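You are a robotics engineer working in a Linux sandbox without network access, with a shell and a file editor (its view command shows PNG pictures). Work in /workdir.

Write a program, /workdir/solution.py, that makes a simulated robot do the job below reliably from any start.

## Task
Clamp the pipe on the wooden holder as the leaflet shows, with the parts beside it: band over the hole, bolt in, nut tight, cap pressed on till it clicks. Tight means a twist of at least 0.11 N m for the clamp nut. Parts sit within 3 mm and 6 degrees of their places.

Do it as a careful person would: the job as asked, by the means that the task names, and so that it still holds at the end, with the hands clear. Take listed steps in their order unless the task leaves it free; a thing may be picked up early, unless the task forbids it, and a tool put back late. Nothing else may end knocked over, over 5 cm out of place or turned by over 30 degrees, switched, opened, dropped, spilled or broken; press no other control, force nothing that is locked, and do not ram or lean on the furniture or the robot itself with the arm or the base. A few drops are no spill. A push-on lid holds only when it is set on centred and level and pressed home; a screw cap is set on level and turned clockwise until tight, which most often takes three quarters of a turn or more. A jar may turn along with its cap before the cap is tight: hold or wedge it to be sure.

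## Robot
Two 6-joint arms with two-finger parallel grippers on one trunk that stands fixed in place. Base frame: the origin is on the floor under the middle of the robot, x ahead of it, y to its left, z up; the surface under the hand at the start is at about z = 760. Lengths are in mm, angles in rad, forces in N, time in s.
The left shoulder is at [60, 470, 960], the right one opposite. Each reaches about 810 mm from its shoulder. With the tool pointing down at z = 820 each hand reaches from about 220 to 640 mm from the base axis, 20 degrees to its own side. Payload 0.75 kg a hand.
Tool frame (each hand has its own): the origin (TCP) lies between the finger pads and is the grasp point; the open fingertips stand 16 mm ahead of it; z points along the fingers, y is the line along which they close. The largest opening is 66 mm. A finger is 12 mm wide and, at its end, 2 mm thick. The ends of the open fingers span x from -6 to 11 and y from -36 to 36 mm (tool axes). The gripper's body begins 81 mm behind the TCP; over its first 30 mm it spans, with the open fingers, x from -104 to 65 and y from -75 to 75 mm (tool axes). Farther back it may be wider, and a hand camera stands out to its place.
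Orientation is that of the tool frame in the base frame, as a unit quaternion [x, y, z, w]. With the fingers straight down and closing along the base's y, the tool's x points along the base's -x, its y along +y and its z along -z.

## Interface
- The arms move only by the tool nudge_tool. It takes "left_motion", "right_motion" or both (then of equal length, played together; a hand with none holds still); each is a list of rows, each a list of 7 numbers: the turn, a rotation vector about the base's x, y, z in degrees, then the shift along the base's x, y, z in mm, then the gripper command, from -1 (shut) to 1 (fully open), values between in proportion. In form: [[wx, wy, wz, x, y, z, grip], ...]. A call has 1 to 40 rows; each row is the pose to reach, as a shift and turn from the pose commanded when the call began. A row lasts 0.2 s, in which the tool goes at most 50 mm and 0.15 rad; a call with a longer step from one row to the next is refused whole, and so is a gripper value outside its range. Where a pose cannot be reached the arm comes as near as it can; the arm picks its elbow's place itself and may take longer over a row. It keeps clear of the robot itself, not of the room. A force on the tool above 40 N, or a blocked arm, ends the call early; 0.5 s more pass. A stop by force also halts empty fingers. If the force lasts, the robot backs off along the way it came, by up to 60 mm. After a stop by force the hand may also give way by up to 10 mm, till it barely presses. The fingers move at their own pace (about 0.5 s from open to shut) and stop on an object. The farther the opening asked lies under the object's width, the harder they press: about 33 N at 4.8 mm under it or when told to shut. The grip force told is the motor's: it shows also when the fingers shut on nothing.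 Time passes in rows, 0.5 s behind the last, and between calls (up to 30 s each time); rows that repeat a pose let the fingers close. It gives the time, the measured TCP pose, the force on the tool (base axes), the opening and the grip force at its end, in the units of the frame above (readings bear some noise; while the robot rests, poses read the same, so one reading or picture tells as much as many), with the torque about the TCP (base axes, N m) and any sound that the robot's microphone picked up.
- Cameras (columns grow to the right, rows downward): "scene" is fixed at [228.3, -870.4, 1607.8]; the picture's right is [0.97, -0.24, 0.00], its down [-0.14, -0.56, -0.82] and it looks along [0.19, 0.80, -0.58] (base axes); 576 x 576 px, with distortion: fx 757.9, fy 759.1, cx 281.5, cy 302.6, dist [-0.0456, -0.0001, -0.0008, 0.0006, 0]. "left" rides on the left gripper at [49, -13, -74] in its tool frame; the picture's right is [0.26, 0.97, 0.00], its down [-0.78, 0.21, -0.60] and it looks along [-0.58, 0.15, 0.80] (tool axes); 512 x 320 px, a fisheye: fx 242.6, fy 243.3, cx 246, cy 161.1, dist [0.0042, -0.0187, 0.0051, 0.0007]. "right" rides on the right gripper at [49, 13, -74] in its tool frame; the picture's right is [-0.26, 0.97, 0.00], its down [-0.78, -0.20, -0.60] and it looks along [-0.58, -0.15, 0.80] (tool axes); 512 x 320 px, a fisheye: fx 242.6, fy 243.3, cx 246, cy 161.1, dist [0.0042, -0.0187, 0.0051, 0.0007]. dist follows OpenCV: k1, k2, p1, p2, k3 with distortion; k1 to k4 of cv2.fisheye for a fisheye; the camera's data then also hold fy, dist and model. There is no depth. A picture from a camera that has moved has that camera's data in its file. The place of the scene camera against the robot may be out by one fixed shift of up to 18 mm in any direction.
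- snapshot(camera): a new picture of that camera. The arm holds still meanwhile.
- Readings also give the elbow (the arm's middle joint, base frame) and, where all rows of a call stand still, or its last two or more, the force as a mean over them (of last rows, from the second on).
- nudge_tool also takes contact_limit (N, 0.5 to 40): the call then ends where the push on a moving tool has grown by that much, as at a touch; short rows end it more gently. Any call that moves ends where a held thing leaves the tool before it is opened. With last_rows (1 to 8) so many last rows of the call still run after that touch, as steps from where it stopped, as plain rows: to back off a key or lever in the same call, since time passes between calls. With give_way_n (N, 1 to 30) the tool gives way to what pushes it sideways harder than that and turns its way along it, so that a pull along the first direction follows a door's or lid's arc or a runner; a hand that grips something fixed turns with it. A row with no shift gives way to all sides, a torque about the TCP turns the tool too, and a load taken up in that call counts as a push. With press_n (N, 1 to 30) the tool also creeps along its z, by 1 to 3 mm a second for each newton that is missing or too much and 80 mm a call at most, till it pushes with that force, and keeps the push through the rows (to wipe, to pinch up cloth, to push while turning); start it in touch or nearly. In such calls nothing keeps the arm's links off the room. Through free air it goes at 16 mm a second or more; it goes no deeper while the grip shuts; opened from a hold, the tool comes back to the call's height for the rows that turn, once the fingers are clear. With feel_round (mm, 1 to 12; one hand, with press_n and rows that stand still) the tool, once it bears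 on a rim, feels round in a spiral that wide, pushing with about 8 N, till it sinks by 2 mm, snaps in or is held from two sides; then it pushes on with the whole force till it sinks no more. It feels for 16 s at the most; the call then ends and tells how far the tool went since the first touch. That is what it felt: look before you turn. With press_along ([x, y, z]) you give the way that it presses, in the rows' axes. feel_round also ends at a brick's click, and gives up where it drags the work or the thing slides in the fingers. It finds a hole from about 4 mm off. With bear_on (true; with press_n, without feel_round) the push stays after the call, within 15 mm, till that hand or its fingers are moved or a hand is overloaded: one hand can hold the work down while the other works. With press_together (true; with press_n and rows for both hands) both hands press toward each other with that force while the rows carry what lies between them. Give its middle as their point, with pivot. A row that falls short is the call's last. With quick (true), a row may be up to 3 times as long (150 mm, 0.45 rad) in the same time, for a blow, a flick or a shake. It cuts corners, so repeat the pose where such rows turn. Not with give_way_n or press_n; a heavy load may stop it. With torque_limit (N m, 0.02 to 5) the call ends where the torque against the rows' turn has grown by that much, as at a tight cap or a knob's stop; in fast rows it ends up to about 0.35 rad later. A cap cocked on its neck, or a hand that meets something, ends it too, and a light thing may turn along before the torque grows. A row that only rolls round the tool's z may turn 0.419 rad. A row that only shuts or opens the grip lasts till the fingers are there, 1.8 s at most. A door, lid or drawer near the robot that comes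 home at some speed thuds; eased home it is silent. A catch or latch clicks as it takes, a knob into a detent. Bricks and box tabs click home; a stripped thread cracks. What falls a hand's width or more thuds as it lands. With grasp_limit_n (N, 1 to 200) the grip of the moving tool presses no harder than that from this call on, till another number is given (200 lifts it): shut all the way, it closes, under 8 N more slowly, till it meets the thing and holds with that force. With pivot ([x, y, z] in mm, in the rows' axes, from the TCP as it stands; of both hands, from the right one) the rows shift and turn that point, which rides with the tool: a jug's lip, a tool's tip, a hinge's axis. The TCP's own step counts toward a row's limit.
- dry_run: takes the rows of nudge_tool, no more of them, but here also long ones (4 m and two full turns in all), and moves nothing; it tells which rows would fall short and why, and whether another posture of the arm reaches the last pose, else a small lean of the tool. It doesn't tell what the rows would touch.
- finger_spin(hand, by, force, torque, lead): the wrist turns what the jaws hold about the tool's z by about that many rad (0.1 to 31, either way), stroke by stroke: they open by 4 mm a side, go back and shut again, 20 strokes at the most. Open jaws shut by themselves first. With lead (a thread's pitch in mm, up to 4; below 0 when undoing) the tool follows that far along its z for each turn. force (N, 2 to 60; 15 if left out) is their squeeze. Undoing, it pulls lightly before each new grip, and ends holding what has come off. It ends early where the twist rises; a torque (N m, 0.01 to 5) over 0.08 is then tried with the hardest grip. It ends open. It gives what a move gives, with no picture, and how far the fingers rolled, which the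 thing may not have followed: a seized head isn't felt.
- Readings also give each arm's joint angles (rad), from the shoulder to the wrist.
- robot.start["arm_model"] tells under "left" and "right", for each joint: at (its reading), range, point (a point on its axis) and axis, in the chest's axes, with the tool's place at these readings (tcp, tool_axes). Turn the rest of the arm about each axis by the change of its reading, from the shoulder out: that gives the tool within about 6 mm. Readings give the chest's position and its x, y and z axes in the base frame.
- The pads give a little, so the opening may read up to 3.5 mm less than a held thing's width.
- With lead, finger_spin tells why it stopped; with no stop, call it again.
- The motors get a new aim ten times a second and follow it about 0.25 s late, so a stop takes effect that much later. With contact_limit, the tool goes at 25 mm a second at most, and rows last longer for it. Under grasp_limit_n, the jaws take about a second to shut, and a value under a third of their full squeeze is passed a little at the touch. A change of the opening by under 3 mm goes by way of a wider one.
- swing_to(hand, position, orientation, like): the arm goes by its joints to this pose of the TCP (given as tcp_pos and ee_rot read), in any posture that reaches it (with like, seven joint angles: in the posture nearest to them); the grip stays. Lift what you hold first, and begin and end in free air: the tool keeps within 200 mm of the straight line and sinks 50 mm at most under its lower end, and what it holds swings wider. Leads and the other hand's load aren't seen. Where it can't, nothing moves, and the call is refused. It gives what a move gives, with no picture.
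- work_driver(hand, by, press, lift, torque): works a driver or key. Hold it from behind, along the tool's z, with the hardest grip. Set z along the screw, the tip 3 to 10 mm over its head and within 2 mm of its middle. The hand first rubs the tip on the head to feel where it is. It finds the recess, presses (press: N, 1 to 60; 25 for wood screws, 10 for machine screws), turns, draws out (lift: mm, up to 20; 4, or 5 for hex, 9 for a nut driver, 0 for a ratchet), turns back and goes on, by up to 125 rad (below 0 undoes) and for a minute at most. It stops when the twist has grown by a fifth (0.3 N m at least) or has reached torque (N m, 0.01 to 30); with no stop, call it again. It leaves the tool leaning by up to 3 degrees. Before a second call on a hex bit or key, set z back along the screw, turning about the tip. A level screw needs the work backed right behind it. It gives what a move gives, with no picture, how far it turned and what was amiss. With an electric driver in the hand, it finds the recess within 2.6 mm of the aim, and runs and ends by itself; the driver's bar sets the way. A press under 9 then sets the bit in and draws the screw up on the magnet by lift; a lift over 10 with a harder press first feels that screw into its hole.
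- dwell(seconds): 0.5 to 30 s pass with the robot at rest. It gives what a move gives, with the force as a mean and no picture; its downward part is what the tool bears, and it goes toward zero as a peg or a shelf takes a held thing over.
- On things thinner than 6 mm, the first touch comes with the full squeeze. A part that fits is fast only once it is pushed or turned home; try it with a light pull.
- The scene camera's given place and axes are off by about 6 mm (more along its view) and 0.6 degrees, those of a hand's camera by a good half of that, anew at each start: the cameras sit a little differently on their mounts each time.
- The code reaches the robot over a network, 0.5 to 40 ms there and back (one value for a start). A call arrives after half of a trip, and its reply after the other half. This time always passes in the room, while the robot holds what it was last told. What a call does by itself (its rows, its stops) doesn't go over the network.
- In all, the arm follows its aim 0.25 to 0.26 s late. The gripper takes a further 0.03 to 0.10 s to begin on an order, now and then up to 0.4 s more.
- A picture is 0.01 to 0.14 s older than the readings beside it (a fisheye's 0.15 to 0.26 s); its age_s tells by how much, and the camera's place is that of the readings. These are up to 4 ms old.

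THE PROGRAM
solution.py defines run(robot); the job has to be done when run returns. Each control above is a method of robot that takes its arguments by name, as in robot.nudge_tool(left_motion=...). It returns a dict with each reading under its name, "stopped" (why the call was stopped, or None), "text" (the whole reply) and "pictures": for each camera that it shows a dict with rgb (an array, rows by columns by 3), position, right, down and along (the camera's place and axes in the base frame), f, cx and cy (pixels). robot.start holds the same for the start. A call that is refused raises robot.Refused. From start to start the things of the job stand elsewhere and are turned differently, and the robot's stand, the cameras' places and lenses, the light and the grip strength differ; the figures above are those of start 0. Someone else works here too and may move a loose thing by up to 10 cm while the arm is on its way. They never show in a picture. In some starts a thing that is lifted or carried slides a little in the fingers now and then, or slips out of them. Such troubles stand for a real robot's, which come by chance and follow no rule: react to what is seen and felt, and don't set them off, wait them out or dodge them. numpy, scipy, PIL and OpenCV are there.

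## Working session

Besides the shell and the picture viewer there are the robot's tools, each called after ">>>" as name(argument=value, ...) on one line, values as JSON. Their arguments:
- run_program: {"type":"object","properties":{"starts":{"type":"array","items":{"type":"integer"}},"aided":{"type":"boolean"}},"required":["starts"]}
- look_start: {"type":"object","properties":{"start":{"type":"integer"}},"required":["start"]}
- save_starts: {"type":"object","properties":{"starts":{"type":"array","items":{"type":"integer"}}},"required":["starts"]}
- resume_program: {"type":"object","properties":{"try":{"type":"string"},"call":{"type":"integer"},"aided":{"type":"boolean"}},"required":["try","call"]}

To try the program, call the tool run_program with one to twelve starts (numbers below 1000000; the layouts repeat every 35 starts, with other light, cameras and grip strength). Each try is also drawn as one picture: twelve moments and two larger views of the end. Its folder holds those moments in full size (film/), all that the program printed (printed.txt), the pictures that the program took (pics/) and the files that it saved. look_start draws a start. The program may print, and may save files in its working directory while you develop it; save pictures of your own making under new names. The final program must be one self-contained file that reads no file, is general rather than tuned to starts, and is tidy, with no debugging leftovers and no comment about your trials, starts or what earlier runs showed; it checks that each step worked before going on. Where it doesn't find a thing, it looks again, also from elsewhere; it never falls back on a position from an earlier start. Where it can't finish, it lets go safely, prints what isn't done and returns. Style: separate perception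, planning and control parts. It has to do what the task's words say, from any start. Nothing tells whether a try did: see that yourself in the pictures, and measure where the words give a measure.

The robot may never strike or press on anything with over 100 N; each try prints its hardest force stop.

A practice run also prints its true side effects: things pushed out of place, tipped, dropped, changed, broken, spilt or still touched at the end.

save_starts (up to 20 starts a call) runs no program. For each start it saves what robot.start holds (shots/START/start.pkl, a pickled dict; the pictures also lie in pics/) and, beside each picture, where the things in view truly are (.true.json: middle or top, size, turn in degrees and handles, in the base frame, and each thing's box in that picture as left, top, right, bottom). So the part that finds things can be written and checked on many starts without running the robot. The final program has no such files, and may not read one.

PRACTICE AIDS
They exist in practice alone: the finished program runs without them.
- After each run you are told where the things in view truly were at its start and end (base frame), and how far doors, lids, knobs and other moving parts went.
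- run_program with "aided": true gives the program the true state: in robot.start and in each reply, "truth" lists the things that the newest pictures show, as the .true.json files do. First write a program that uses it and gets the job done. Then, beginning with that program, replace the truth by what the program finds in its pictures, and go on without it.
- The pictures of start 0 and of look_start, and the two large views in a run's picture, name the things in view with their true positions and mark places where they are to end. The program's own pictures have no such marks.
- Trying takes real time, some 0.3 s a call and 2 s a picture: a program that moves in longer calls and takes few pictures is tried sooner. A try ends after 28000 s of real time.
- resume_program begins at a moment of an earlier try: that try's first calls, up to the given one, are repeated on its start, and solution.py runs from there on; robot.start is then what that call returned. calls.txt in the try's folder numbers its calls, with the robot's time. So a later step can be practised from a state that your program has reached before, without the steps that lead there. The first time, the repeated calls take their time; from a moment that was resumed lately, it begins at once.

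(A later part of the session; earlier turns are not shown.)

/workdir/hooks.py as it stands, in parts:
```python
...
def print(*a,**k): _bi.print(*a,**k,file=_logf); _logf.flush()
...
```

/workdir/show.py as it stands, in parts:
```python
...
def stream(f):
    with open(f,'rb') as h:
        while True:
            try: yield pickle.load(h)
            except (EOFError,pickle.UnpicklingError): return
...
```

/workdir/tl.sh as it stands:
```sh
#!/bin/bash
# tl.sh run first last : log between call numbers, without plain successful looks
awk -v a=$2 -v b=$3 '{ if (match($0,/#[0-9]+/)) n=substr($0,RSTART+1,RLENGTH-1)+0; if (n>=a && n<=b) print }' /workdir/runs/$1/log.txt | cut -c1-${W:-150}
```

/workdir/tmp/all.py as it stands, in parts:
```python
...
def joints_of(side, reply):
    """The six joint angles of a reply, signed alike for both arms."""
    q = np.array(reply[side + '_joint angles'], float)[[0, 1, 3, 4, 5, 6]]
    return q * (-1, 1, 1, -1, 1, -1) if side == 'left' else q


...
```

```bash
cd /workdir; W=125 ./tl.sh 021_start14 283 312 | grep -v " nut ";  W=125 ./tl.sh 021_start18 298 343 | grep -v " nut "; grep -E " band " runs/021_start14/log.txt | tail -4;  grep -E " band " runs/021_start18/log.txt | tail -4
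```

```text
  #283 l band ok 0.27 n135 d0.5/3 (0.1 9.3 49.3) r-0.4 y0 E(1.4 -0.0 -0.8) T t0 y0
  #284 r band ok 0.37 n205 d0.1/1 (0.1 9.3 49.3) r0.6 y0 E(1.4 -0.1 -0.5) T t0 y0
  #285 settle l True n1 q2 1.40 (-0.7 -0.4 -0.8)(-0.1 1.6 0.0) F(3 -2 -0)
  #286 set_gap l 13.7 f 24.9
WRENCH  #286 t1005
  #287 roll 2 True q5 -1.970 lag 16 M 0.28 gap 13.7 tip(-34.1 8.9 60.1) F(-1 -0 -0)
  #288 roll 2 True q5 -1.943 lag 17 M 0.33 gap 13.7 tip(-34.1 8.9 60.2) F(-1 -1 -0)
  #290 l band ok 0.28 n139 d0.4/2 (0.1 10.3 49.3) r-2.3 y0 E(1.5 1.0 -1.3) T t0 y0
  #291 r band ok 0.34 n205 d0.1/2 (0.1 10.2 49.4) r-0.4 y0 E(1.4 0.9 -0.7) T t0 y0
TRUE_UP  #291 t1013
  #292 set_gap l 13.9 f 25.2
  #293 step l (0.1 5.1 0.1)(-0.4 -0.6 1.0) F(-1 2 -0) tip(-34.2 4.4 60.7)
  #294 l band ok 0.22 n112 d0.4/1 (0.0 4.4 49.3) r3.3 y-0 E(1.4 0.1 0.3) T t0 y-1
  #295 r band ok 0.33 n205 d0.1/2 (0.1 4.4 49.4) r1.7 y-0 E(1.4 0.2 -0.1) T t0 y-1
  #296 step l (-0.0 2.5 0.2)(-0.8 0.1 0.2) F(0 0 0) tip(-34.0 2.3 60.8)
  #297 l band ok 0.29 n113 d0.3/1 (0.0 2.1 49.3) r1.4 y0 E(1.3 -0.2 -0.3) T t0 y-1
  #298 r band ok 0.36 n207 d0.1/0 (0.1 2.1 49.4) r1.4 y0 E(1.4 -0.2 -0.2) T t0 y-1
  #299 step l (0.0 1.5 -0.0)(-0.4 0.1 0.3) F(4 -3 0) tip(-33.9 1.7 60.7)
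  #300 l band ok 0.26 n114 d0.3/2 (0.0 1.8 49.3) r0.6 y0 E(1.3 -0.5 -0.5) T t0 y-1
  #301 r band ok 0.35 n205 d0.1/1 (0.1 1.7 49.3) r1.8 y0 E(1.4 -0.7 -0.2) T t0 y-1
  #302 step l (-0.1 1.7 -0.0)(-0.0 -0.0 0.0) F(3 -2 -2) tip(-34.0 1.7 60.8)
  #303 l band ok 0.27 n113 d0.1/2 (0.0 1.6 49.3) r0.9 y-0 E(1.3 -0.7 -0.4) T t0 y-1
  #304 r band ok 0.36 n206 d0.1/1 (0.0 1.6 49.3) r1.8 y0 E(1.4 -0.8 -0.2) T t0 y-1
  #306 l band ok 0.30 n140 d0.4/2 (0.2 1.4 49.3) r0.2 y0 E(1.5 -0.9 -0.6) T t0 y0
  #307 r band ok 0.35 n204 d0.1/1 (0.2 1.3 49.3) r1.1 y0 E(1.5 -1.1 -0.4) T t0 y0
  #309 l band ok 0.30 n143 d0.6/0 (-0.0 1.8 49.3) r3.0 y-0 E(1.3 -0.4 0.2) T t0 y0
  #310 r band ok 0.38 n210 d0.0/1 (-0.0 1.9 49.3) r2.0 y-0 E(1.3 -0.4 -0.1) T t0 y0
FIT_CAP  #310 t1053
INSPECT cap #310 t1053
  #298 l band ok 0.31 n143 d0.3/0 (-0.0 5.0 49.3) r-0.2 y0 E(1.3 -0.3 -0.7) T t0 y0
  #299 r band ok 0.34 n207 d0.1/1 (-0.0 5.0 49.3) r1.2 y0 E(1.3 -0.4 -0.3) T t0 y0
  #300 set_gap l 13.6 f 31.8
WRENCH  #300 t1055
  #301 roll 2 True q5 -2.030 lag 19 M 0.35 gap 13.6 tip(-33.6 5.7 62.1) F(-3 3 -1)
  #303 l band ok 0.31 n144 d0.5/0 (-0.0 5.5 49.3) r-0.4 y0 E(1.3 -0.9 -0.8) T t0 y0
  #304 r band ok 0.35 n207 d0.1/1 (-0.0 5.4 49.3) r1.0 y0 E(1.3 -0.9 -0.4) T t0 y0
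TRUE_UP  #304 t1060
  #305 settle l True n1 q2 1.27 (-0.0 0.9 1.1)(-0.1 1.6 -0.0) F(-1 1 -2)
  #306 set_gap l 13.3 f 32.5
  #307 step l (0.1 2.4 0.2)(-1.0 0.2 0.5) F(6 -5 -0) tip(-33.6 3.5 62.4)
  #308 l band ok 0.30 n112 d0.5/0 (0.2 3.2 49.4) r2.2 y0 E(1.5 -0.2 -0.0) T t1 y0
  #309 r band ok 0.33 n208 d0.1/0 (0.2 3.1 49.3) r2.1 y0 E(1.5 -0.2 -0.1) T t1 y0
  #310 step l (-0.1 2.8 -0.1)(-0.3 0.1 0.1) F(3 -1 0) tip(-33.8 3.3 62.0)
  #311 l band ok 0.31 n113 d0.5/0 (0.1 2.7 49.4) r2.5 y0 E(1.5 -0.6 0.1) T t1 y-1
  #312 r band ok 0.33 n208 d0.0/0 (0.1 2.7 49.3) r2.2 y0 E(1.4 -0.6 -0.0) T t1 y-1
  #313 step l (0.3 2.0 0.1)(-0.3 0.0 0.2) F(4 -2 -0) tip(-33.5 2.5 62.1)
  #314 l band ok 0.28 n114 d0.4/4 (0.2 2.9 49.4) r-1.1 y0 E(1.5 0.5 -1.0) T t1 y0
  #315 r band ok 0.33 n208 d0.2/2 (0.1 2.7 49.4) r1.4 y1 E(1.4 0.3 -0.3) T t1 y0
  #316 step l (-0.2 2.6 -0.0)(-0.2 0.2 0.2) F(3 -2 0) tip(-33.9 2.3 62.1)
  #317 l band ok 0.29 n111 d0.3/1 (0.1 1.8 49.4) r1.8 y0 E(1.4 -0.6 -0.1) T t1 y0
  #318 r band ok 0.32 n208 d0.1/0 (0.1 1.7 49.3) r2.2 y0 E(1.4 -0.6 -0.1) T t1 y0
  #320 l band ok 0.34 n147 d0.4/3 (0.1 2.1 49.3) r-0.7 y0 E(1.4 -0.3 -0.8) T t0 y0
  #321 r band ok 0.33 n208 d0.1/2 (0.0 2.0 49.3) r1.1 y1 E(1.4 -0.5 -0.4) T t0 y0
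  #322 settle l True n1 q2 1.28 (-0.9 0.3 1.0)(-0.2 0.4 0.1) F(-2 3 -1)
  #323 set_gap l 13.3 f 32.1
  #324 step l (0.1 1.5 0.1)(-0.2 0.1 0.1) F(4 -3 0) tip(-34.5 2.0 62.3)
  #325 l band ok 0.25 n114 d0.5/1 (-0.0 2.4 49.3) r1.4 y0 E(1.3 -0.9 -0.3) T t1 y0
  #326 r band ok 0.32 n208 d0.1/1 (-0.0 2.4 49.3) r2.1 y0 E(1.3 -1.0 -0.1) T t1 y0
  #327 step l (0.2 1.8 0.2)(-0.2 0.0 0.1) F(-1 1 0) tip(-34.0 1.3 62.6)
  #328 l band ok 0.25 n115 d0.5/1 (0.0 1.9 49.3) r1.7 y0 E(1.3 -0.4 -0.2) T t1 y0
  #329 r band ok 0.31 n208 d0.1/1 (0.0 1.9 49.3) r2.5 y0 E(1.3 -0.5 0.0) T t1 y0
  #330 step l (-0.0 1.8 0.0)(-0.0 -0.0 -0.0) F(-0 1 1) tip(-34.1 1.3 62.5)
  #331 l band ok 0.24 n115 d0.1/1 (0.1 1.8 49.3) r2.0 y0 E(1.4 -0.6 -0.1) T t1 y0
  #332 r band ok 0.31 n209 d0.1/0 (0.1 1.7 49.3) r2.3 y0 E(1.4 -0.6 -0.0) T t1 y0
  #333 step l (0.0 1.7 -0.0)(-0.1 0.1 0.1) F(0 1 0) tip(-34.1 1.2 62.5)
  #334 l band ok 0.26 n116 d0.2/0 (0.1 1.8 49.3) r2.5 y0 E(1.4 -0.5 0.0) T t1 y0
  #335 r band ok 0.32 n209 d0.1/0 (0.1 1.8 49.3) r2.6 y0 E(1.4 -0.5 0.0) T t1 y0
  #337 l band ok 0.33 n147 d0.4/2 (-0.1 1.4 49.3) r0.2 y0 E(1.2 -0.9 -0.7) T t0 y0
  #338 r band ok 0.34 n207 d0.1/1 (-0.1 1.4 49.3) r1.6 y0 E(1.2 -1.0 -0.3) T t0 y0
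  #340 l band ok 0.32 n170 d0.5/0 (0.1 2.0 49.4) r2.8 y0 E(1.4 -0.4 0.1) T t0 y0
  #341 r band ok 0.35 n211 d0.1/1 (0.1 2.1 49.3) r2.2 y0 E(1.4 -0.3 -0.1) T t0 y0
FIT_CAP  #341 t1135
INSPECT cap #341 t1135
  #344 l band ok 0.38 n41 d0.5/0 (0.1 0.2 49.4) r-2.5 y0 E(1.4 -2.1 -1.3) T t0 y0
  #345 r band ok 0.35 n222 d0.3/2 (0.1 0.4 49.4) r-0.1 y0 E(1.4 -1.9 -0.6) T t0 y0
  #351 l band ok 0.34 n70 d0.4/2 (0.0 -0.3 49.3) r5.3 y-0 E(1.4 -2.5 0.8) T t0 y0
  #352 r band ok 0.33 n233 d0.3/3 (-0.0 -0.5 49.4) r8.4 y-0 E(1.5 -2.8 1.7) T t0 y0
  #371 r band ok 0.21 n20 d0.5/1 (-0.0 1.9 49.4) r1.3 y0 E(1.3 -0.4 -0.2) T t0 y0
  #372 l band ok 0.41 n202 d0.1/2 (-0.0 1.9 49.4) r-0.3 y0 E(1.3 -0.4 -0.6) T t0 y0
  #378 r band ok 0.29 n205 d0.8/1 (0.1 1.4 49.3) r1.3 y0 E(1.4 -0.9 -0.4) T t0 y0
  #379 l band ok 0.37 n196 d0.3/1 (0.1 1.7 49.3) r0.5 y0 E(1.4 -0.6 -0.6) T t0 y0
```

```bash
cd /workdir; awk '/^TIGHTEN/,/^TRUE_UP/' runs/021_start14/log.txt | grep -v " l band ok\|roll 2 \|settle" | cut -c1-125 | head -48
```

```text
TIGHTEN  #195 t599
  #197 roll -180 True q5 -2.436 lag -5 M -0.03 gap 24.6 tip(-33.7 -1.1 65.3) F(5 -3 -1)
  #198 set_gap l 13.7 f 24.8
  #199 step l (1.0 1.7 -0.1)(0.0 0.2 0.5) F(-3 -2 -0) tip(-32.8 2.2 65.3)
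  #200 roll 294 True q5 2.688 lag 5 M 0.09 gap 13.6 tip(-32.5 5.3 64.8) F(-3 -1 -1)
  #203 r band ok 0.30 n207 d0.1/1 (0.2 5.8 49.3) r3.2 y-0 E(1.6 0.5 0.2) T t0 y0
  #206 roll -300 True q5 -2.520 lag -15 M -0.08 gap 24.4 tip(-31.9 5.3 65.6) F(-1 0 -1)
  #209 set_gap l 13.4 f 24.8
  #210 step l (1.3 5.2 0.0)(-1.4 0.4 0.5) F(0 -1 1) tip(-32.5 5.1 64.2)
  #211 roll 298 True q5 2.691 lag 9 M 0.14 gap 13.3 tip(-32.1 8.5 63.7) F(-2 -1 0)
  #214 r band ok 0.34 n207 d0.2/2 (0.2 8.9 49.2) r2.1 y0 E(1.5 0.6 -0.2) T t0 y0
  #217 roll -300 True q5 -2.562 lag -11 M -0.06 gap 24.4 tip(-30.5 8.6 64.7) F(5 -3 0)
  #219 set_gap l 13.3 f 24.9
  #220 step l (1.4 7.7 0.2)(-1.8 0.5 0.8) F(-1 -0 1) tip(-32.2 7.2 65.1)
  #222 roll 300 True q5 2.698 lag 5 M 0.08 gap 13.3 tip(-32.1 9.6 64.5) F(-2 -1 -0)
  #225 r band ok 0.35 n206 d0.2/2 (0.2 9.5 49.3) r2.1 y0 E(1.5 0.2 -0.1) T t0 y0
  #228 roll -300 True q5 -2.566 lag -11 M -0.08 gap 24.4 tip(-30.8 10.2 65.6) F(1 -1 0)
  #230 set_gap l 13.6 f 25.1
  #231 step l (1.0 6.9 0.1)(-2.3 0.6 0.7) F(-3 0 0) tip(-32.6 6.7 63.0)
  #233 roll 300 True q5 2.695 lag 3 M 0.06 gap 13.5 tip(-32.5 10.0 62.3) F(-1 -1 0)
  #236 r band ok 0.35 n205 d0.1/2 (0.2 10.1 49.3) r2.2 y0 E(1.5 0.8 -0.1) T t0 y0
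  #239 roll -300 True q5 -2.576 lag -11 M -0.07 gap 24.3 tip(-30.9 9.4 63.1) F(1 -0 -1)
  #241 set_gap l 13.3 f 25.1
  #242 step l (0.6 8.7 0.0)(-0.4 -0.1 0.8) F(-6 4 -0) tip(-33.3 8.6 63.5)
  #244 roll 300 True q5 2.646 lag -1 M 0.08 gap 13.3 tip(-33.4 12.1 62.6) F(-2 -2 0)
  #247 r band ok 0.32 n204 d0.1/1 (0.3 13.1 49.3) r3.8 y0 E(1.6 0.8 0.3) T t0 y0
  #250 roll -300 True q5 -2.604 lag -8 M -0.03 gap 24.4 tip(-31.9 13.7 63.3) F(1 -0 -2)
  #253 set_gap l 13.4 f 24.7
  #254 step l (1.1 11.0 0.2)(-0.5 -0.4 1.0) F(-3 2 4) tip(-32.1 10.9 63.4)
  #256 roll 300 True q5 2.597 lag 10 M 0.10 gap 13.5 tip(-32.4 12.9 63.0) F(-1 -2 -0)
  #259 r band ok 0.33 n205 d0.1/2 (0.2 13.2 49.3) r2.5 y0 E(1.6 -0.1 0.0) T t0 y0
  #262 roll -300 True q5 -2.651 lag -6 M -0.06 gap 24.5 tip(-30.8 12.7 64.3) F(2 -1 -1)
  #265 set_gap l 13.3 f 25.0
  #266 step l (1.9 10.4 -0.2)(-0.6 -0.6 0.9) F(-0 0 3) tip(-31.8 9.7 62.4)
  #268 roll 300 True q5 2.566 lag 1 M 0.15 gap 13.3 tip(-31.7 12.2 62.4) F(-4 1 0)
  #271 r band ok 0.31 n202 d0.1/1 (0.2 12.6 49.2) r3.3 y0 E(1.5 0.3 0.2) T t0 y0
  #274 roll -300 True q5 -2.681 lag -10 M -0.05 gap 24.4 tip(-31.7 12.0 63.5) F(2 -1 -1)
  #277 set_gap l 13.4 f 24.9
  #278 step l (0.8 9.2 -0.2)(-0.4 -0.5 1.1) F(-3 2 2) tip(-33.4 9.2 59.7)
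  #279 nudge_tool: stopped in row 6 (left hand): the torque grew by the amount asked; the commanded pose is now the measured 
  #279 roll 300 False q5 -2.023 lag 0 M -0.04 gap 13.5 tip(-33.5 8.7 59.6) F(2 -1 1)
WRENCH  #279 t995
  #284 r band ok 0.37 n205 d0.1/1 (0.1 9.3 49.3) r0.6 y0 E(1.4 -0.1 -0.5) T t0 y0
  #286 set_gap l 13.7 f 24.9
WRENCH  #286 t1005
  #291 r band ok 0.34 n205 d0.1/2 (0.1 10.2 49.4) r-0.4 y0 E(1.4 0.9 -0.7) T t0 y0
TRUE_UP  #291 t1013
```

```bash
cd /workdir; W=135 ./tl.sh 021_start25 262 404 | grep -v " l band ok\|settle" | head -90
```

```text
  #263 step l (-1.0 -0.3 3.5)(-0.6 -0.1 -0.0) F(-2 1 5) tip(-39.6 -0.8 71.6)
  #264 roll 60 True q5 0.749 lag 17 M 0.12 gap 13.2 tip(-39.2 0.4 71.8) F(8 -6 0)
  #265 step l (-1.3 0.8 -1.2)(0.2 0.1 -0.1) F(7 -4 -4) tip(-40.5 1.2 77.6)
  #267 r band ok 0.33 n216 d0.2/1 (-0.0 0.4 49.4) r16.4 y-0 E(0.9 0.1 0.9) T t14 y0
  #266 l nut ok 0.28 n36 d0.4/1 (-39.8 0.8 73.3) t4 y-74 E(1.2 0.4 0.4) T t3 y106 slip(1 -1 -2 1 -1 -0)
  #267 r nut ok 0.32 n59 d0.3/1 (-39.8 0.7 73.0) t5 y-74 E(1.2 0.4 0.2) T t3 y106 slip(1 -1 -2 2 -1 -0)
  #268 step l (-2.6 -0.4 0.9)(-0.3 -1.2 -0.0) F(-12 7 0) tip(-36.6 0.6 71.7)
  #271 r band ok 0.36 n215 d0.3/1 (0.1 -1.2 49.4) r5.3 y-0 E(1.5 -0.4 -0.1) T t5 y0
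TIGHTEN  #271 t812
  #275 roll -180 True q5 -2.374 lag -7 M -0.04 gap 24.4 tip(-39.0 0.2 59.2) F(2 -1 -3)
  #280 set_gap l 13.5 f 33.2
  #281 step l (1.9 1.1 0.2)(-0.2 -0.3 0.4) F(11 -9 1) tip(-33.7 0.0 62.8)
  #282 roll 291 True q5 2.686 lag 13 M 0.10 gap 13.4 tip(-33.5 6.7 62.0) F(-4 2 -2)
  #285 r band ok 0.35 n202 d0.1/0 (-0.1 7.5 49.4) r0.7 y0 E(1.2 0.1 -0.4) T t0 y0
  #290 roll -300 True q5 -2.532 lag -9 M -0.11 gap 24.8 tip(-38.3 8.9 58.6) F(6 -2 -3)
  #296 set_gap l 13.5 f 33.2
  #297 step l (1.5 6.7 -0.7)(-2.0 0.2 0.9) F(8 -5 3) tip(-32.8 5.5 60.6)
  #299 roll 300 True q5 2.693 lag 16 M 0.08 gap 13.5 tip(-33.2 10.6 59.7) F(2 -3 -1)
  #302 r band ok 0.37 n201 d0.1/1 (-0.1 10.6 49.4) r0.7 y0 E(1.2 0.3 -0.4) T t0 y0
  #305 roll -300 True q5 -2.564 lag -3 M -0.06 gap 24.5 tip(-38.3 11.4 60.8) F(3 -2 -2)
  #308 set_gap l 13.0 f 32.9
  #309 step l (1.4 9.0 -0.5)(-2.6 0.2 0.7) F(6 -5 3) tip(-32.2 8.2 62.4)
  #311 roll 300 True q5 2.674 lag 15 M 0.08 gap 12.9 tip(-32.7 12.4 61.6) F(5 -4 -0)
  #314 r band ok 0.36 n203 d0.1/0 (-0.1 12.0 49.4) r1.7 y0 E(1.2 -0.4 -0.1) T t0 y0
  #317 roll -300 True q5 -2.580 lag -9 M -0.05 gap 24.3 tip(-39.2 12.8 59.9) F(4 -2 -3)
  #323 set_gap l 13.5 f 33.0
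  #324 step l (2.5 10.4 -0.5)(-1.0 -1.2 1.3) F(9 -4 2) tip(-33.0 10.2 60.5)
  #326 roll 300 True q5 2.613 lag 18 M 0.11 gap 13.5 tip(-34.3 15.3 59.9) F(1 -2 0)
  #329 r band ok 0.39 n199 d0.1/0 (-0.1 14.7 49.5) r0.9 y0 E(1.2 -0.7 -0.3) T t0 y0
  #333 roll -300 True q5 -2.604 lag -8 M -0.10 gap 24.3 tip(-37.3 15.9 58.3) F(3 -2 -2)
  #339 set_gap l 13.5 f 33.2
  #340 step l (1.2 12.7 0.0)(-0.8 -0.8 1.2) F(-2 3 2) tip(-32.2 12.1 60.9)
  #342 roll 300 True q5 2.581 lag 20 M 0.14 gap 13.4 tip(-32.3 15.1 59.7) F(6 -6 1)
  #345 r band ok 0.38 n200 d0.1/1 (-0.1 14.5 49.5) r0.4 y0 E(1.2 0.1 -0.4) T t0 y0
  #349 roll -300 True q5 -2.634 lag -8 M -0.08 gap 24.3 tip(-37.8 17.6 56.8) F(2 -2 -2)
  #355 set_gap l 13.3 f 32.8
  #356 step l (1.2 12.6 -0.3)(-0.9 -0.9 1.2) F(2 -0 3) tip(-30.7 11.8 61.2)
  #358 roll 300 True q5 2.555 lag 20 M 0.14 gap 13.2 tip(-30.7 16.7 60.6) F(-4 -1 -1)
  #361 r band ok 0.37 n202 d0.0/1 (-0.1 16.5 49.4) r1.4 y0 E(1.2 0.1 -0.2) T t0 y0
  #364 roll -300 True q5 -2.691 lag -5 M -0.06 gap 24.6 tip(-39.5 18.5 58.2) F(2 -2 -2)
  #366 set_gap l 13.5 f 33.3
  #367 step l (1.9 14.2 -0.2)(-0.9 -1.1 1.4) F(-3 2 2) tip(-30.8 13.7 63.0)
  #368 nudge_tool: stopped in row 34 (left hand): the held thing left the tool; the commanded pose is now the measured one
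  #368 roll 300 False q5 1.326 lag 0 M -0.07 gap 0.1 tip(-26.1 20.4 68.0) F(2 0 0)
WRENCH  #368 t1160
  #369 roll 2 True q5 1.344 lag 10 M 0.03 gap 0.1 tip(-26.3 19.3 67.9) F(5 -3 0)
  #370 roll 2 True q5 1.370 lag 12 M 0.09 gap 0.1 tip(-28.4 20.9 67.6) F(-6 4 -2)
  #371 roll 2 True q5 1.395 lag 15 M 0.08 gap 0.1 tip(-30.4 21.5 67.8) F(-6 3 -0)
  #372 roll 2 True q5 1.424 lag 14 M 0.10 gap 0.1 tip(-32.3 22.4 67.8) F(-7 4 -1)
  #373 roll 2 True q5 1.456 lag 10 M 0.08 gap 0.1 tip(-32.2 21.9 68.0) F(4 -2 -1)
  #374 roll 2 True q5 1.482 lag 12 M 0.08 gap 0.1 tip(-34.3 23.3 68.8) F(-9 5 -1)
  #375 roll 2 True q5 1.508 lag 14 M 0.11 gap 0.1 tip(-35.0 23.8 68.8) F(-0 1 -1)
  #376 roll 2 True q5 1.532 lag 18 M 0.06 gap 0.1 tip(-36.5 24.6 69.0) F(-6 4 -0)
  #377 roll 2 True q5 1.560 lag 18 M 0.08 gap 0.1 tip(-38.3 25.7 69.0) F(-7 5 -1)
  #378 roll 2 True q5 1.588 lag 17 M 0.08 gap 0.1 tip(-39.9 26.4 68.9) F(-5 3 -0)
  #379 roll 2 True q5 1.618 lag 15 M 0.11 gap 0.1 tip(-41.7 27.6 69.2) F(-7 4 -2)
  #382 r band ok 0.37 n218 d0.1/1 (0.1 14.3 49.4) r1.2 y0 E(1.4 0.0 -0.3) T t0 y0
  #386 roll -240 True q5 -2.595 lag 12 M -0.10 gap 24.0 tip(-41.5 14.7 64.1) F(-5 3 0)
  #392 set_gap l 0.0 f 25.8
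  #399 set_gap l 0.0 f 25.9
Setback: the fingers did not find the nut.
FREE_HANDS  #400 t1207
TAKE_STOCK nut #403 t1225
```

```bash
cd /workdir; W=135 ./tl.sh 021_start25 380 410 | grep -v "l band ok"; W=135 ./tl.sh 021_start2 176 275 | grep -v " l band ok"
```

```text
  #382 r band ok 0.37 n218 d0.1/1 (0.1 14.3 49.4) r1.2 y0 E(1.4 0.0 -0.3) T t0 y0
  #385 settle l False n3 q2 1.02 (0.1 1.8 3.0)(-0.4 -0.6 0.5) F(-7 5 8)
  #386 roll -240 True q5 -2.595 lag 12 M -0.10 gap 24.0 tip(-41.5 14.7 64.1) F(-5 3 0)
  #391 settle l False n5 q2 1.07 (1.3 -1.6 -3.5)(0.5 -3.7 0.6) F(12 -6 -2)
  #392 set_gap l 0.0 f 25.8
  #398 settle l False n5 q2 1.07 (-1.1 -3.2 -2.3)(-0.7 -2.8 0.2) F(-0 -1 -3)
  #399 set_gap l 0.0 f 25.9
Setback: the fingers did not find the nut.
FREE_HANDS  #400 t1207
TAKE_STOCK nut #403 t1225
  #406 l bolt ok 0.31 n21 d0.1/0 (-39.6 27.7 38.6) t1 y0 E(1.9 0.4 0.6) T t0 y1
  #406 l nut ok 0.28 n41 d0.3/1 (-39.2 27.9 57.5) t1 y29 E(2.1 0.7 -0.4) T t0 y266
  #408 l bolt NO 0.00 n0 d0.0/0 (-37.1 27.3 41.4) t5 y0 E(5.5 0.0 3.3) T t0 y1
  #408 l nut NO 0.00 n0 d0.0/0 (-36.2 27.3 60.4) t5 y40 E(5.5 0.0 2.5) T t0 y266
  #410 l bolt ok 0.44 n30 d1.2/2 (-39.5 27.9 37.5) t0 y-0 E(1.8 0.6 -0.5) T t0 y1
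  #410 l nut ok 0.25 n60 d0.3/2 (-39.0 28.1 56.5) t1 y18 E(2.3 0.8 -1.3) T t0 y266
  #410 review {'band': np.True_, 'bolt': np.True_, 'nut': np.False_}
FIT_NUT  #410 t1251
SEARCH  #410 t1251
  #176 r band ok 0.35 n215 d0.3/1 (0.1 1.3 49.4) r0.0 y-0 E(1.4 -0.0 -0.6) T t0 y0
  #176 r nut ok 0.46 n42 d0.8/0 (-35.2 1.0 80.2) t0 y-45 E(1.1 -0.3 0.4) T t1 y15 slip(0 0 1 -0 -1 0)
  #179 settle l True n3 q2 0.71 (-0.1 -0.3 -1.8)(0.0 -0.0 -0.2) F(3 -3 -1)
  #181 r band ok 0.35 n216 d0.2/1 (-0.1 1.3 49.3) r0.5 y0 E(1.2 -0.0 -0.6) T t0 y0
  #180 l nut ok 0.31 n35 d0.1/1 (-34.3 1.1 72.2) t0 y-46 E(1.0 0.8 0.4) T t1 y15 slip(-0 0 1 -0 -0 -0)
  #181 r nut ok 0.31 n41 d0.2/1 (-34.5 1.1 72.3) t0 y-46 E(0.8 0.8 0.4) T t1 y15 slip(-0 0 1 -1 -0 -1)
  #182 step l (0.3 -1.2 3.6)(-0.0 0.6 -0.6) F(-10 11 3) tip(-33.7 -1.9 69.6)
  #183 roll 60 True q5 0.981 lag 0 M 0.15 gap 13.4 tip(-39.0 -3.5 70.9) F(-14 15 -2)
  #184 step l (-0.7 1.0 0.5)(0.4 0.3 -0.2) F(-6 7 -6) tip(-39.7 -2.5 78.4)
  #186 r band ok 0.32 n218 d0.3/1 (0.2 -0.3 49.5) r21.3 y0 E(1.6 -0.6 -0.6) T t21 y0
  #185 l nut ok 0.26 n36 d0.2/0 (-37.8 -0.1 75.4) t10 y-104 E(0.8 0.4 0.5) T t7 y-44 slip(-0 0 1 -0 -1 -1)
  #186 r nut ok 0.29 n68 d0.3/0 (-37.9 0.0 75.5) t10 y-104 E(0.7 0.5 0.6) T t7 y-44 slip(-0 -0 1 -1 -1 -1)
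  #187 step l (-0.6 0.3 2.9)(-1.3 -2.6 -0.3) F(-1 1 1) tip(-35.4 -1.0 71.5)
  #190 r band ok 0.34 n213 d0.2/1 (0.1 -1.1 49.4) r1.0 y-0 E(1.4 -0.4 -0.4) T t0 y0
TIGHTEN  #190 t593
  #193 settle l False n3 q2 0.54 (3.3 -4.3 10.6)(-0.5 -0.7 -0.6) F(3 -3 1)
  #194 roll -120 True q5 -1.112 lag -14 M -0.10 gap 24.2 tip(-30.6 -5.8 78.1) F(-6 6 -2)
  #199 settle l False n5 q2 0.70 (2.1 -2.8 8.6)(-1.7 -2.0 -0.2) F(-4 3 8)
  #200 set_gap l 0.0 f 24.4
  #206 settle l False n5 q2 0.73 (1.8 -3.7 5.6)(-2.2 -2.1 -0.2) F(3 -5 4)
  #207 nudge_tool: stopped in row 3 (left hand): the held thing left the tool; the commanded pose is now the measured one
  #208 set_gap l 0.0 f 23.2
Setback: the fingers did not find the nut.
FREE_HANDS  #209 t627
TAKE_STOCK nut #213 t650
  #215 r band ok 0.38 n204 d0.3/1 (0.1 -15.0 49.3) r0.9 y0 E(1.4 -0.4 -0.4) T t0 y0
  #215 r bolt NO 0.13 n25 d0.0/0 (-37.4 -15.1 38.6) t1 y0 E(0.1 0.6 0.6) T t0 y89
  #215 r nut ok 0.44 n68 d0.8/2 (-35.3 -15.1 65.2) t0 y12 E(2.0 0.6 -1.7) T t0 y-46
  #217 r band ok 0.34 n193 d0.4/0 (-0.0 -15.2 49.4) r0.1 y-0 E(1.3 -0.4 -0.6) T t0 y0
  #217 r bolt NO 0.14 n30 d0.0/0 (-44.8 -15.0 38.1) t0 y-0 E(-7.5 0.7 0.1) T t0 y89
  #217 r nut ok 0.46 n60 d0.8/2 (-35.9 -15.3 66.2) t0 y12 E(1.4 0.4 -0.7) T t0 y-46
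  #219 r band ok 0.40 n183 d0.2/1 (0.0 -15.2 49.3) r1.2 y0 E(1.3 -0.6 -0.3) T t0 y0
  #219 r bolt ok 0.15 n27 d0.1/0 (-36.9 -15.3 38.9) t1 y0 E(0.8 0.4 0.9) T t0 y89
  #219 r nut ok 0.30 n68 d1.1/2 (-36.7 -15.5 66.8) t1 y12 E(0.6 0.2 -0.0) T t0 y-46
  #219 review {'band': np.True_, 'bolt': np.False_, 'nut': np.True_}
FIT_NUT  #219 t679
REACH_FOR_NUT  #219 t679
  #226 r band ok 0.31 n220 d0.3/1 (-0.0 -15.0 49.3) r0.7 y0 E(1.3 -0.3 -0.5) T t0 y0
  #225 l nut ok 0.27 n68 d0.3/1 (-36.5 -15.1 67.1) t0 y11 E(0.8 0.6 0.3) T t0 y-46
  #230 settle l True n3 q2 0.60 (-1.0 0.7 -0.6)(0.4 0.1 -0.1) F(9 -10 0)
LOOSEN  #231 t727
  #233 settle l True n2 q2 0.60 (-1.2 0.9 -0.3)(0.8 0.5 0.1) F(-4 6 -1)
  #234 settle l True n1 q2 0.60 (-1.1 0.5 0.9)(0.7 0.5 -0.2) F(-7 8 -0)
  #235 set_gap l 13.2 f 33.2
  #236 roll -60 True q5 -2.089 lag -10 M -0.07 gap 13.2 tip(-38.9 -14.6 64.7) F(4 -4 -0)
  #239 r band ok 0.31 n216 d0.1/0 (-0.0 -14.5 49.3) r1.8 y0 E(1.3 0.2 -0.2) T t0 y0
TIGHTEN  #239 t743
  #240 roll 60 True q5 -1.049 lag 4 M 0.08 gap 24.8 tip(-40.0 -13.8 63.5) F(2 -2 -1)
  #243 settle l True n3 q2 0.62 (-0.0 0.5 -1.0)(0.8 0.1 0.1) F(9 -9 -0)
  #244 set_gap l 13.7 f 33.0
  #245 step l (2.9 4.1 -0.3)(2.7 -0.5 0.9) F(11 -14 1) tip(-34.8 5.4 61.8)
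  #246 roll 120 True q5 1.012 lag 15 M 0.11 gap 13.6 tip(-36.1 7.9 61.3) F(-5 1 1)
  #249 r band ok 0.30 n207 d0.3/2 (0.1 9.6 49.4) r3.8 y0 E(1.4 0.2 0.5) T t1 y0
  #250 settle l True n1 q2 0.83 (-0.9 1.3 -1.7)(1.2 -0.1 0.1) F(12 -12 -2)
  #251 roll -120 True q5 -1.040 lag -11 M -0.11 gap 24.2 tip(-36.9 10.8 63.9) F(2 -3 0)
  #255 settle l True n4 q2 0.82 (-0.1 0.9 1.5)(1.2 -0.5 0.4) F(3 -2 0)
  #256 set_gap l 13.7 f 33.4
  #257 step l (1.2 7.3 0.4)(-1.6 0.7 0.2) F(-4 3 0) tip(-33.8 8.2 65.5)
  #258 roll 120 True q5 1.056 lag 10 M 0.12 gap 13.6 tip(-36.8 7.6 64.8) F(2 -6 4)
  #261 r band ok 0.33 n208 d0.3/1 (0.0 8.9 49.3) r2.2 y0 E(1.4 -0.4 -0.1) T t0 y0
  #264 settle l False n3 q2 0.86 (1.7 2.2 -2.9)(-0.5 0.2 -0.1) F(-2 2 -3)
  #265 roll -120 True q5 -1.018 lag -9 M -0.10 gap 24.3 tip(-34.9 10.8 63.2) F(-0 1 0)
  #266 settle l True n1 q2 0.86 (0.6 0.6 0.6)(-0.9 0.3 -0.1) F(5 -6 0)
  #267 set_gap l 13.9 f 32.9
  #268 step l (1.6 8.4 0.1)(-1.3 0.6 0.2) F(1 -2 3) tip(-33.2 9.0 63.8)
  #269 roll 120 True q5 1.086 lag 13 M 0.17 gap 13.2 tip(-36.7 8.3 63.0) F(1 -6 4)
  #272 r band ok 0.32 n213 d0.1/0 (0.1 8.2 49.4) r2.5 y0 E(1.4 -1.1 0.0) T t0 y0
  #275 settle l False n3 q2 0.88 (0.3 1.4 -2.8)(-0.9 -0.8 0.0) F(-2 2 -3)
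```

```bash
cd /workdir; cat > tmp/cl.py <<'EOF'
from show import *
run,a,b,side=sys.argv[1],int(sys.argv[2]),int(sys.argv[3]),sys.argv[4]
for i,(k,kw,rep,t) in enumerate(stream('runs/'+run+'/calls.stream')):
    if a<=i<=b and k!='snapshot':
        m=kw.get(side+'_motion')
        print(i,'rows',m and len(m),m and np.round(m[-1],1),'q',np.round(joints_of(side,rep),3).tolist(),'tcp',rep[side+'_tcp_pos'],'F',rep[side+'_contact_force'],rep['stopped'] or '')
EOF
./py tmp/cl.py 021_start2 186 208 left
```

```text
187 rows 8 [ -2.8   8.3  -0.1   7.    5.7 -24.6  -1. ] q [-0.794, 1.038, 0.586, -0.12, 1.339, 1.051] tcp [480.0, 8.5, 849.0] F [-1.3, 1.1, 1.3] 
188 rows 2 [-0.2 -0.3 -0.3 -2.9 -1.6  7.9 -0.3] q [-0.794, 1.038, 0.574, -0.126, 1.346, 1.059] tcp [480.8, 7.6, 853.2] F [6.5, -8.5, 0.9] 
191 rows 4 [ 4.7 -5.6  0.5 -2.2 -3.6 -6.2 -0.3] q [-0.834, 1.04, 0.576, 0.007, 1.33, 1.009] tcp [482.2, 6.0, 850.5] F [2.1, -1.8, 1.1] 
192 rows 2 [ 0.6 -0.3  0.2 -3.4 -1.8 -2.5 -0.3] q [-0.846, 1.042, 0.6, 0.028, 1.312, 0.993] tcp [478.1, 5.1, 842.5] F [6.9, -7.2, 1.1] 
193 rows 1 [-0.7 -0.9  0.7  7.4  1.2  6.9 -0.3] q [-0.846, 1.051, 0.543, 0.035, 1.34, 0.983] tcp [483.1, 1.3, 855.2] F [2.6, -3.2, 1.4] 
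194 rows 17 [-22.8  18.5 116.4   2.4  -2.9   8.5  -0.3] q [-0.846, 1.044, 0.553, 0.035, 1.335, -1.112] tcp [483.1, 1.9, 856.3] F [-6.4, 6.2, -1.5] 
195 rows 2 [  1.6   1.   -0.5  -4.1   5.8 -14.1  -0.3] q [-0.846, 1.03, 0.593, 0.037, 1.314, -1.115] tcp [481.4, 4.3, 852.5] F [9.7, -10.1, 5.3] 
196 rows 1 [-0.3 -0.4 -0.6 -0.1  0.  -0.1 -0.3] q [-0.846, 1.018, 0.62, 0.037, 1.295, -1.112] tcp [481.2, 4.5, 852.5] F [9.0, -10.9, 5.8] 
197 rows 1 [-0.3 -0.2  0.2 -0.3  0.3 -0.4 -0.3] q [-0.846, 0.997, 0.66, 0.038, 1.264, -1.11] tcp [480.6, 4.8, 852.3] F [9.9, -10.8, 6.6] 
198 rows 1 [-0.6 -0.5  0.2 -0.2  0.   0.3 -0.3] q [-0.846, 0.977, 0.7, 0.038, 1.229, -1.11] tcp [480.5, 4.7, 852.5] F [8.4, -9.7, 6.0] 
199 rows 1 [  0.4   0.3  -0.   -0.5   0.5 -10.   -0.3] q [-0.846, 0.976, 0.702, 0.038, 1.22, -1.11] tcp [481.4, 3.9, 852.5] F [-3.7, 3.3, 7.9] 
200 rows 3 [-1.7 -1.6 -0.3  3.  -3.4 21.  -1. ] q [-0.846, 0.977, 0.703, 0.038, 1.218, -1.11] tcp [481.4, 4.3, 851.6] F [6.0, -6.7, 1.1] 
201 rows 2 [ 0.   0.   0.   0.1  0.2 -0.9 -0.3] q [-0.846, 0.977, 0.712, 0.04, 1.206, -1.11] tcp [482.1, 4.3, 849.3] F [9.2, -10.6, -0.6] 
202 rows 1 [  1.2   1.4  -0.2  -3.2   2.5 -19.2  -0.3] q [-0.846, 0.977, 0.712, 0.035, 1.21, -1.105] tcp [480.8, 4.2, 848.7] F [-2.1, 0.6, 4.8] 
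203 rows 1 [-0.6 -0.7  0.2  0.4  0.3  7.6 -0.3] q [-0.846, 0.972, 0.724, 0.035, 1.194, -1.105] tcp [481.5, 3.6, 848.3] F [9.1, -10.4, 3.8] 
204 rows 1 [ 0.5  0.5  0.  -0.   0.1 -7.5 -0.3] q [-0.846, 0.972, 0.723, 0.035, 1.203, -1.105] tcp [480.6, 4.5, 848.5] F [-9.1, 9.3, 4.2] 
205 rows 1 [ 0.3  0.2  0.  -0.4  0.5 -3.8 -0.3] q [-0.846, 0.974, 0.726, 0.033, 1.189, -1.105] tcp [481.5, 2.5, 847.9] F [2.9, -2.9, 8.9] 
206 rows 1 [-0.9 -0.8 -0.   0.3 -0.4 11.3 -0.3] q [-0.846, 0.972, 0.726, 0.033, 1.192, -1.105] tcp [481.0, 3.1, 848.0] F [3.2, -5.3, 3.6] 
207 rows 3 [-1.1 -0.8 -0.4  2.7 -4.2  8.1 -1. ] q [-0.846, 0.967, 0.726, 0.033, 1.189, -1.105] tcp [481.6, 2.3, 851.8] F [-2.8, 2.8, -0.2] stopped in row 3 (left hand): the held thing left the tool; the commanded pose is now the measured one
208 rows 3 [-0.1 -0.1  0.   0.4 -0.4  2.2 -1. ] q [-0.846, 0.967, 0.723, 0.033, 1.197, -1.105] tcp [481.3, 2.5, 852.6] F [-6.6, 8.9, -0.9] 
```

```bash
cd /workdir; for s in 2 4 11 14 18 25; do echo "== $s"; awk '/^WRENCH/{if(s)print s; s=$2" "; on=1} /roll 2 /{ s=s" "$10 } END{print s}' runs/021_start$s/log.txt; done; grep -E "roll (120|1[0-9][0-9]) " runs/021_start2/log.txt | awk '{print $1,$3,$4,$6,$10,$12,$13,$14,$15}' | tr '\n' ';'
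```

```text
== 2
#326  0.21 0.16 0.19 0.18 0.20 0.20 0.23 0.20 0.25 0.21 0.19
#347  0.14 0.14 0.11 0.18 0.06 0.13 0.13 0.10 0.14 0.13 0.12
#365  0.20 0.18 0.24 0.21 0.21
#377  0.09 0.14 0.10 0.09 0.12 0.10 0.11 0.17 0.06 0.15 0.13
#397  0.12 0.20 0.16 0.22 0.21 0.24 0.20 0.24 0.22 0.24 0.20
#420  0.16 0.11 0.13 0.11 0.11 0.13 0.08 0.10 0.10 0.09 0.12
#444  0.19 0.17 0.18 0.13 0.13 0.11 0.16 0.16 0.14 0.15 0.13
#468  0.20 0.21 0.20 0.23 0.20 0.23 0.21 0.15 0.20 0.22 0.20
#488  0.11 0.14 0.15 0.12 0.13 0.13 0.11 0.07 0.08 0.09 0.15
#510  0.17 0.13 0.15 0.19 0.10 0.15 0.06 0.12 0.11 0.19 0.17
#535  0.15 0.13 0.08 0.10 0.16 0.09 0.12 0.15 0.11 0.07 0.06
#560  0.21 0.19 0.18 0.17 0.16 0.16 0.15 0.14 0.13 0.14 -0.10
#586  0.15 0.09 0.10 0.19 0.16 0.18 0.17 0.15 0.16 0.14 0.14
#609  0.11 0.26 0.29
#627  0.21 0.22 0.28
== 4
#319  0.06 0.35
#326  0.29
== 11
#329  0.25 0.29
#337  0.30
== 14
#279  0.27 0.30
#286  0.28 0.33
== 18
#295  0.31
#300  0.35
== 25
#368  0.03 0.09 0.08 0.10 0.08 0.08 0.11 0.06 0.08 0.08 0.11
#246 120 True 1.012 0.11 13.6 tip(-36.1 7.9 61.3);#258 120 True 1.056 0.12 13.6 tip(-36.8 7.6 64.8);#269 120 True 1.086 0.17 13.2 tip(-36.7 8.3 63.0);#281 120 True 1.070 0.20 13.6 tip(-36.9 10.8 63.3);#293 120 True 1.063 0.15 13.4 tip(-37.0 10.0 61.4);#307 120 True 1.038 0.13 13.5 tip(-36.8 9.4 62.8);#318 120 True 1.031 0.15 13.6 tip(-36.2 8.5 63.8);#326 120 True 1.016 0.12 13.6 tip(-36.9 7.9 63.0);#365 120 True 1.627 0.23 13.3 tip(-35.3 9.3 62.0);#397 120 True 1.047 0.11 13.4 tip(-35.4 8.6 62.9);#444 120 True 1.684 0.17 13.6 tip(-34.0 10.2 61.5);#468 120 True 0.941 0.17 13.2 tip(-35.7 8.8 62.2);#510 120 True 1.541 0.16 13.5 tip(-34.2 10.0 62.0);#535 120 True 1.861 0.13 13.7 tip(-32.3 9.7 60.2);#560 120 True 1.138 0.15 13.4 tip(-33.7 10.6 60.8);#586 120 True 1.382 0.18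 13.9 tip(-33.0 5.3 59.0);#609 120 False 0.239 -0.08 13.3 tip(-33.2 2.3 59.4);
```

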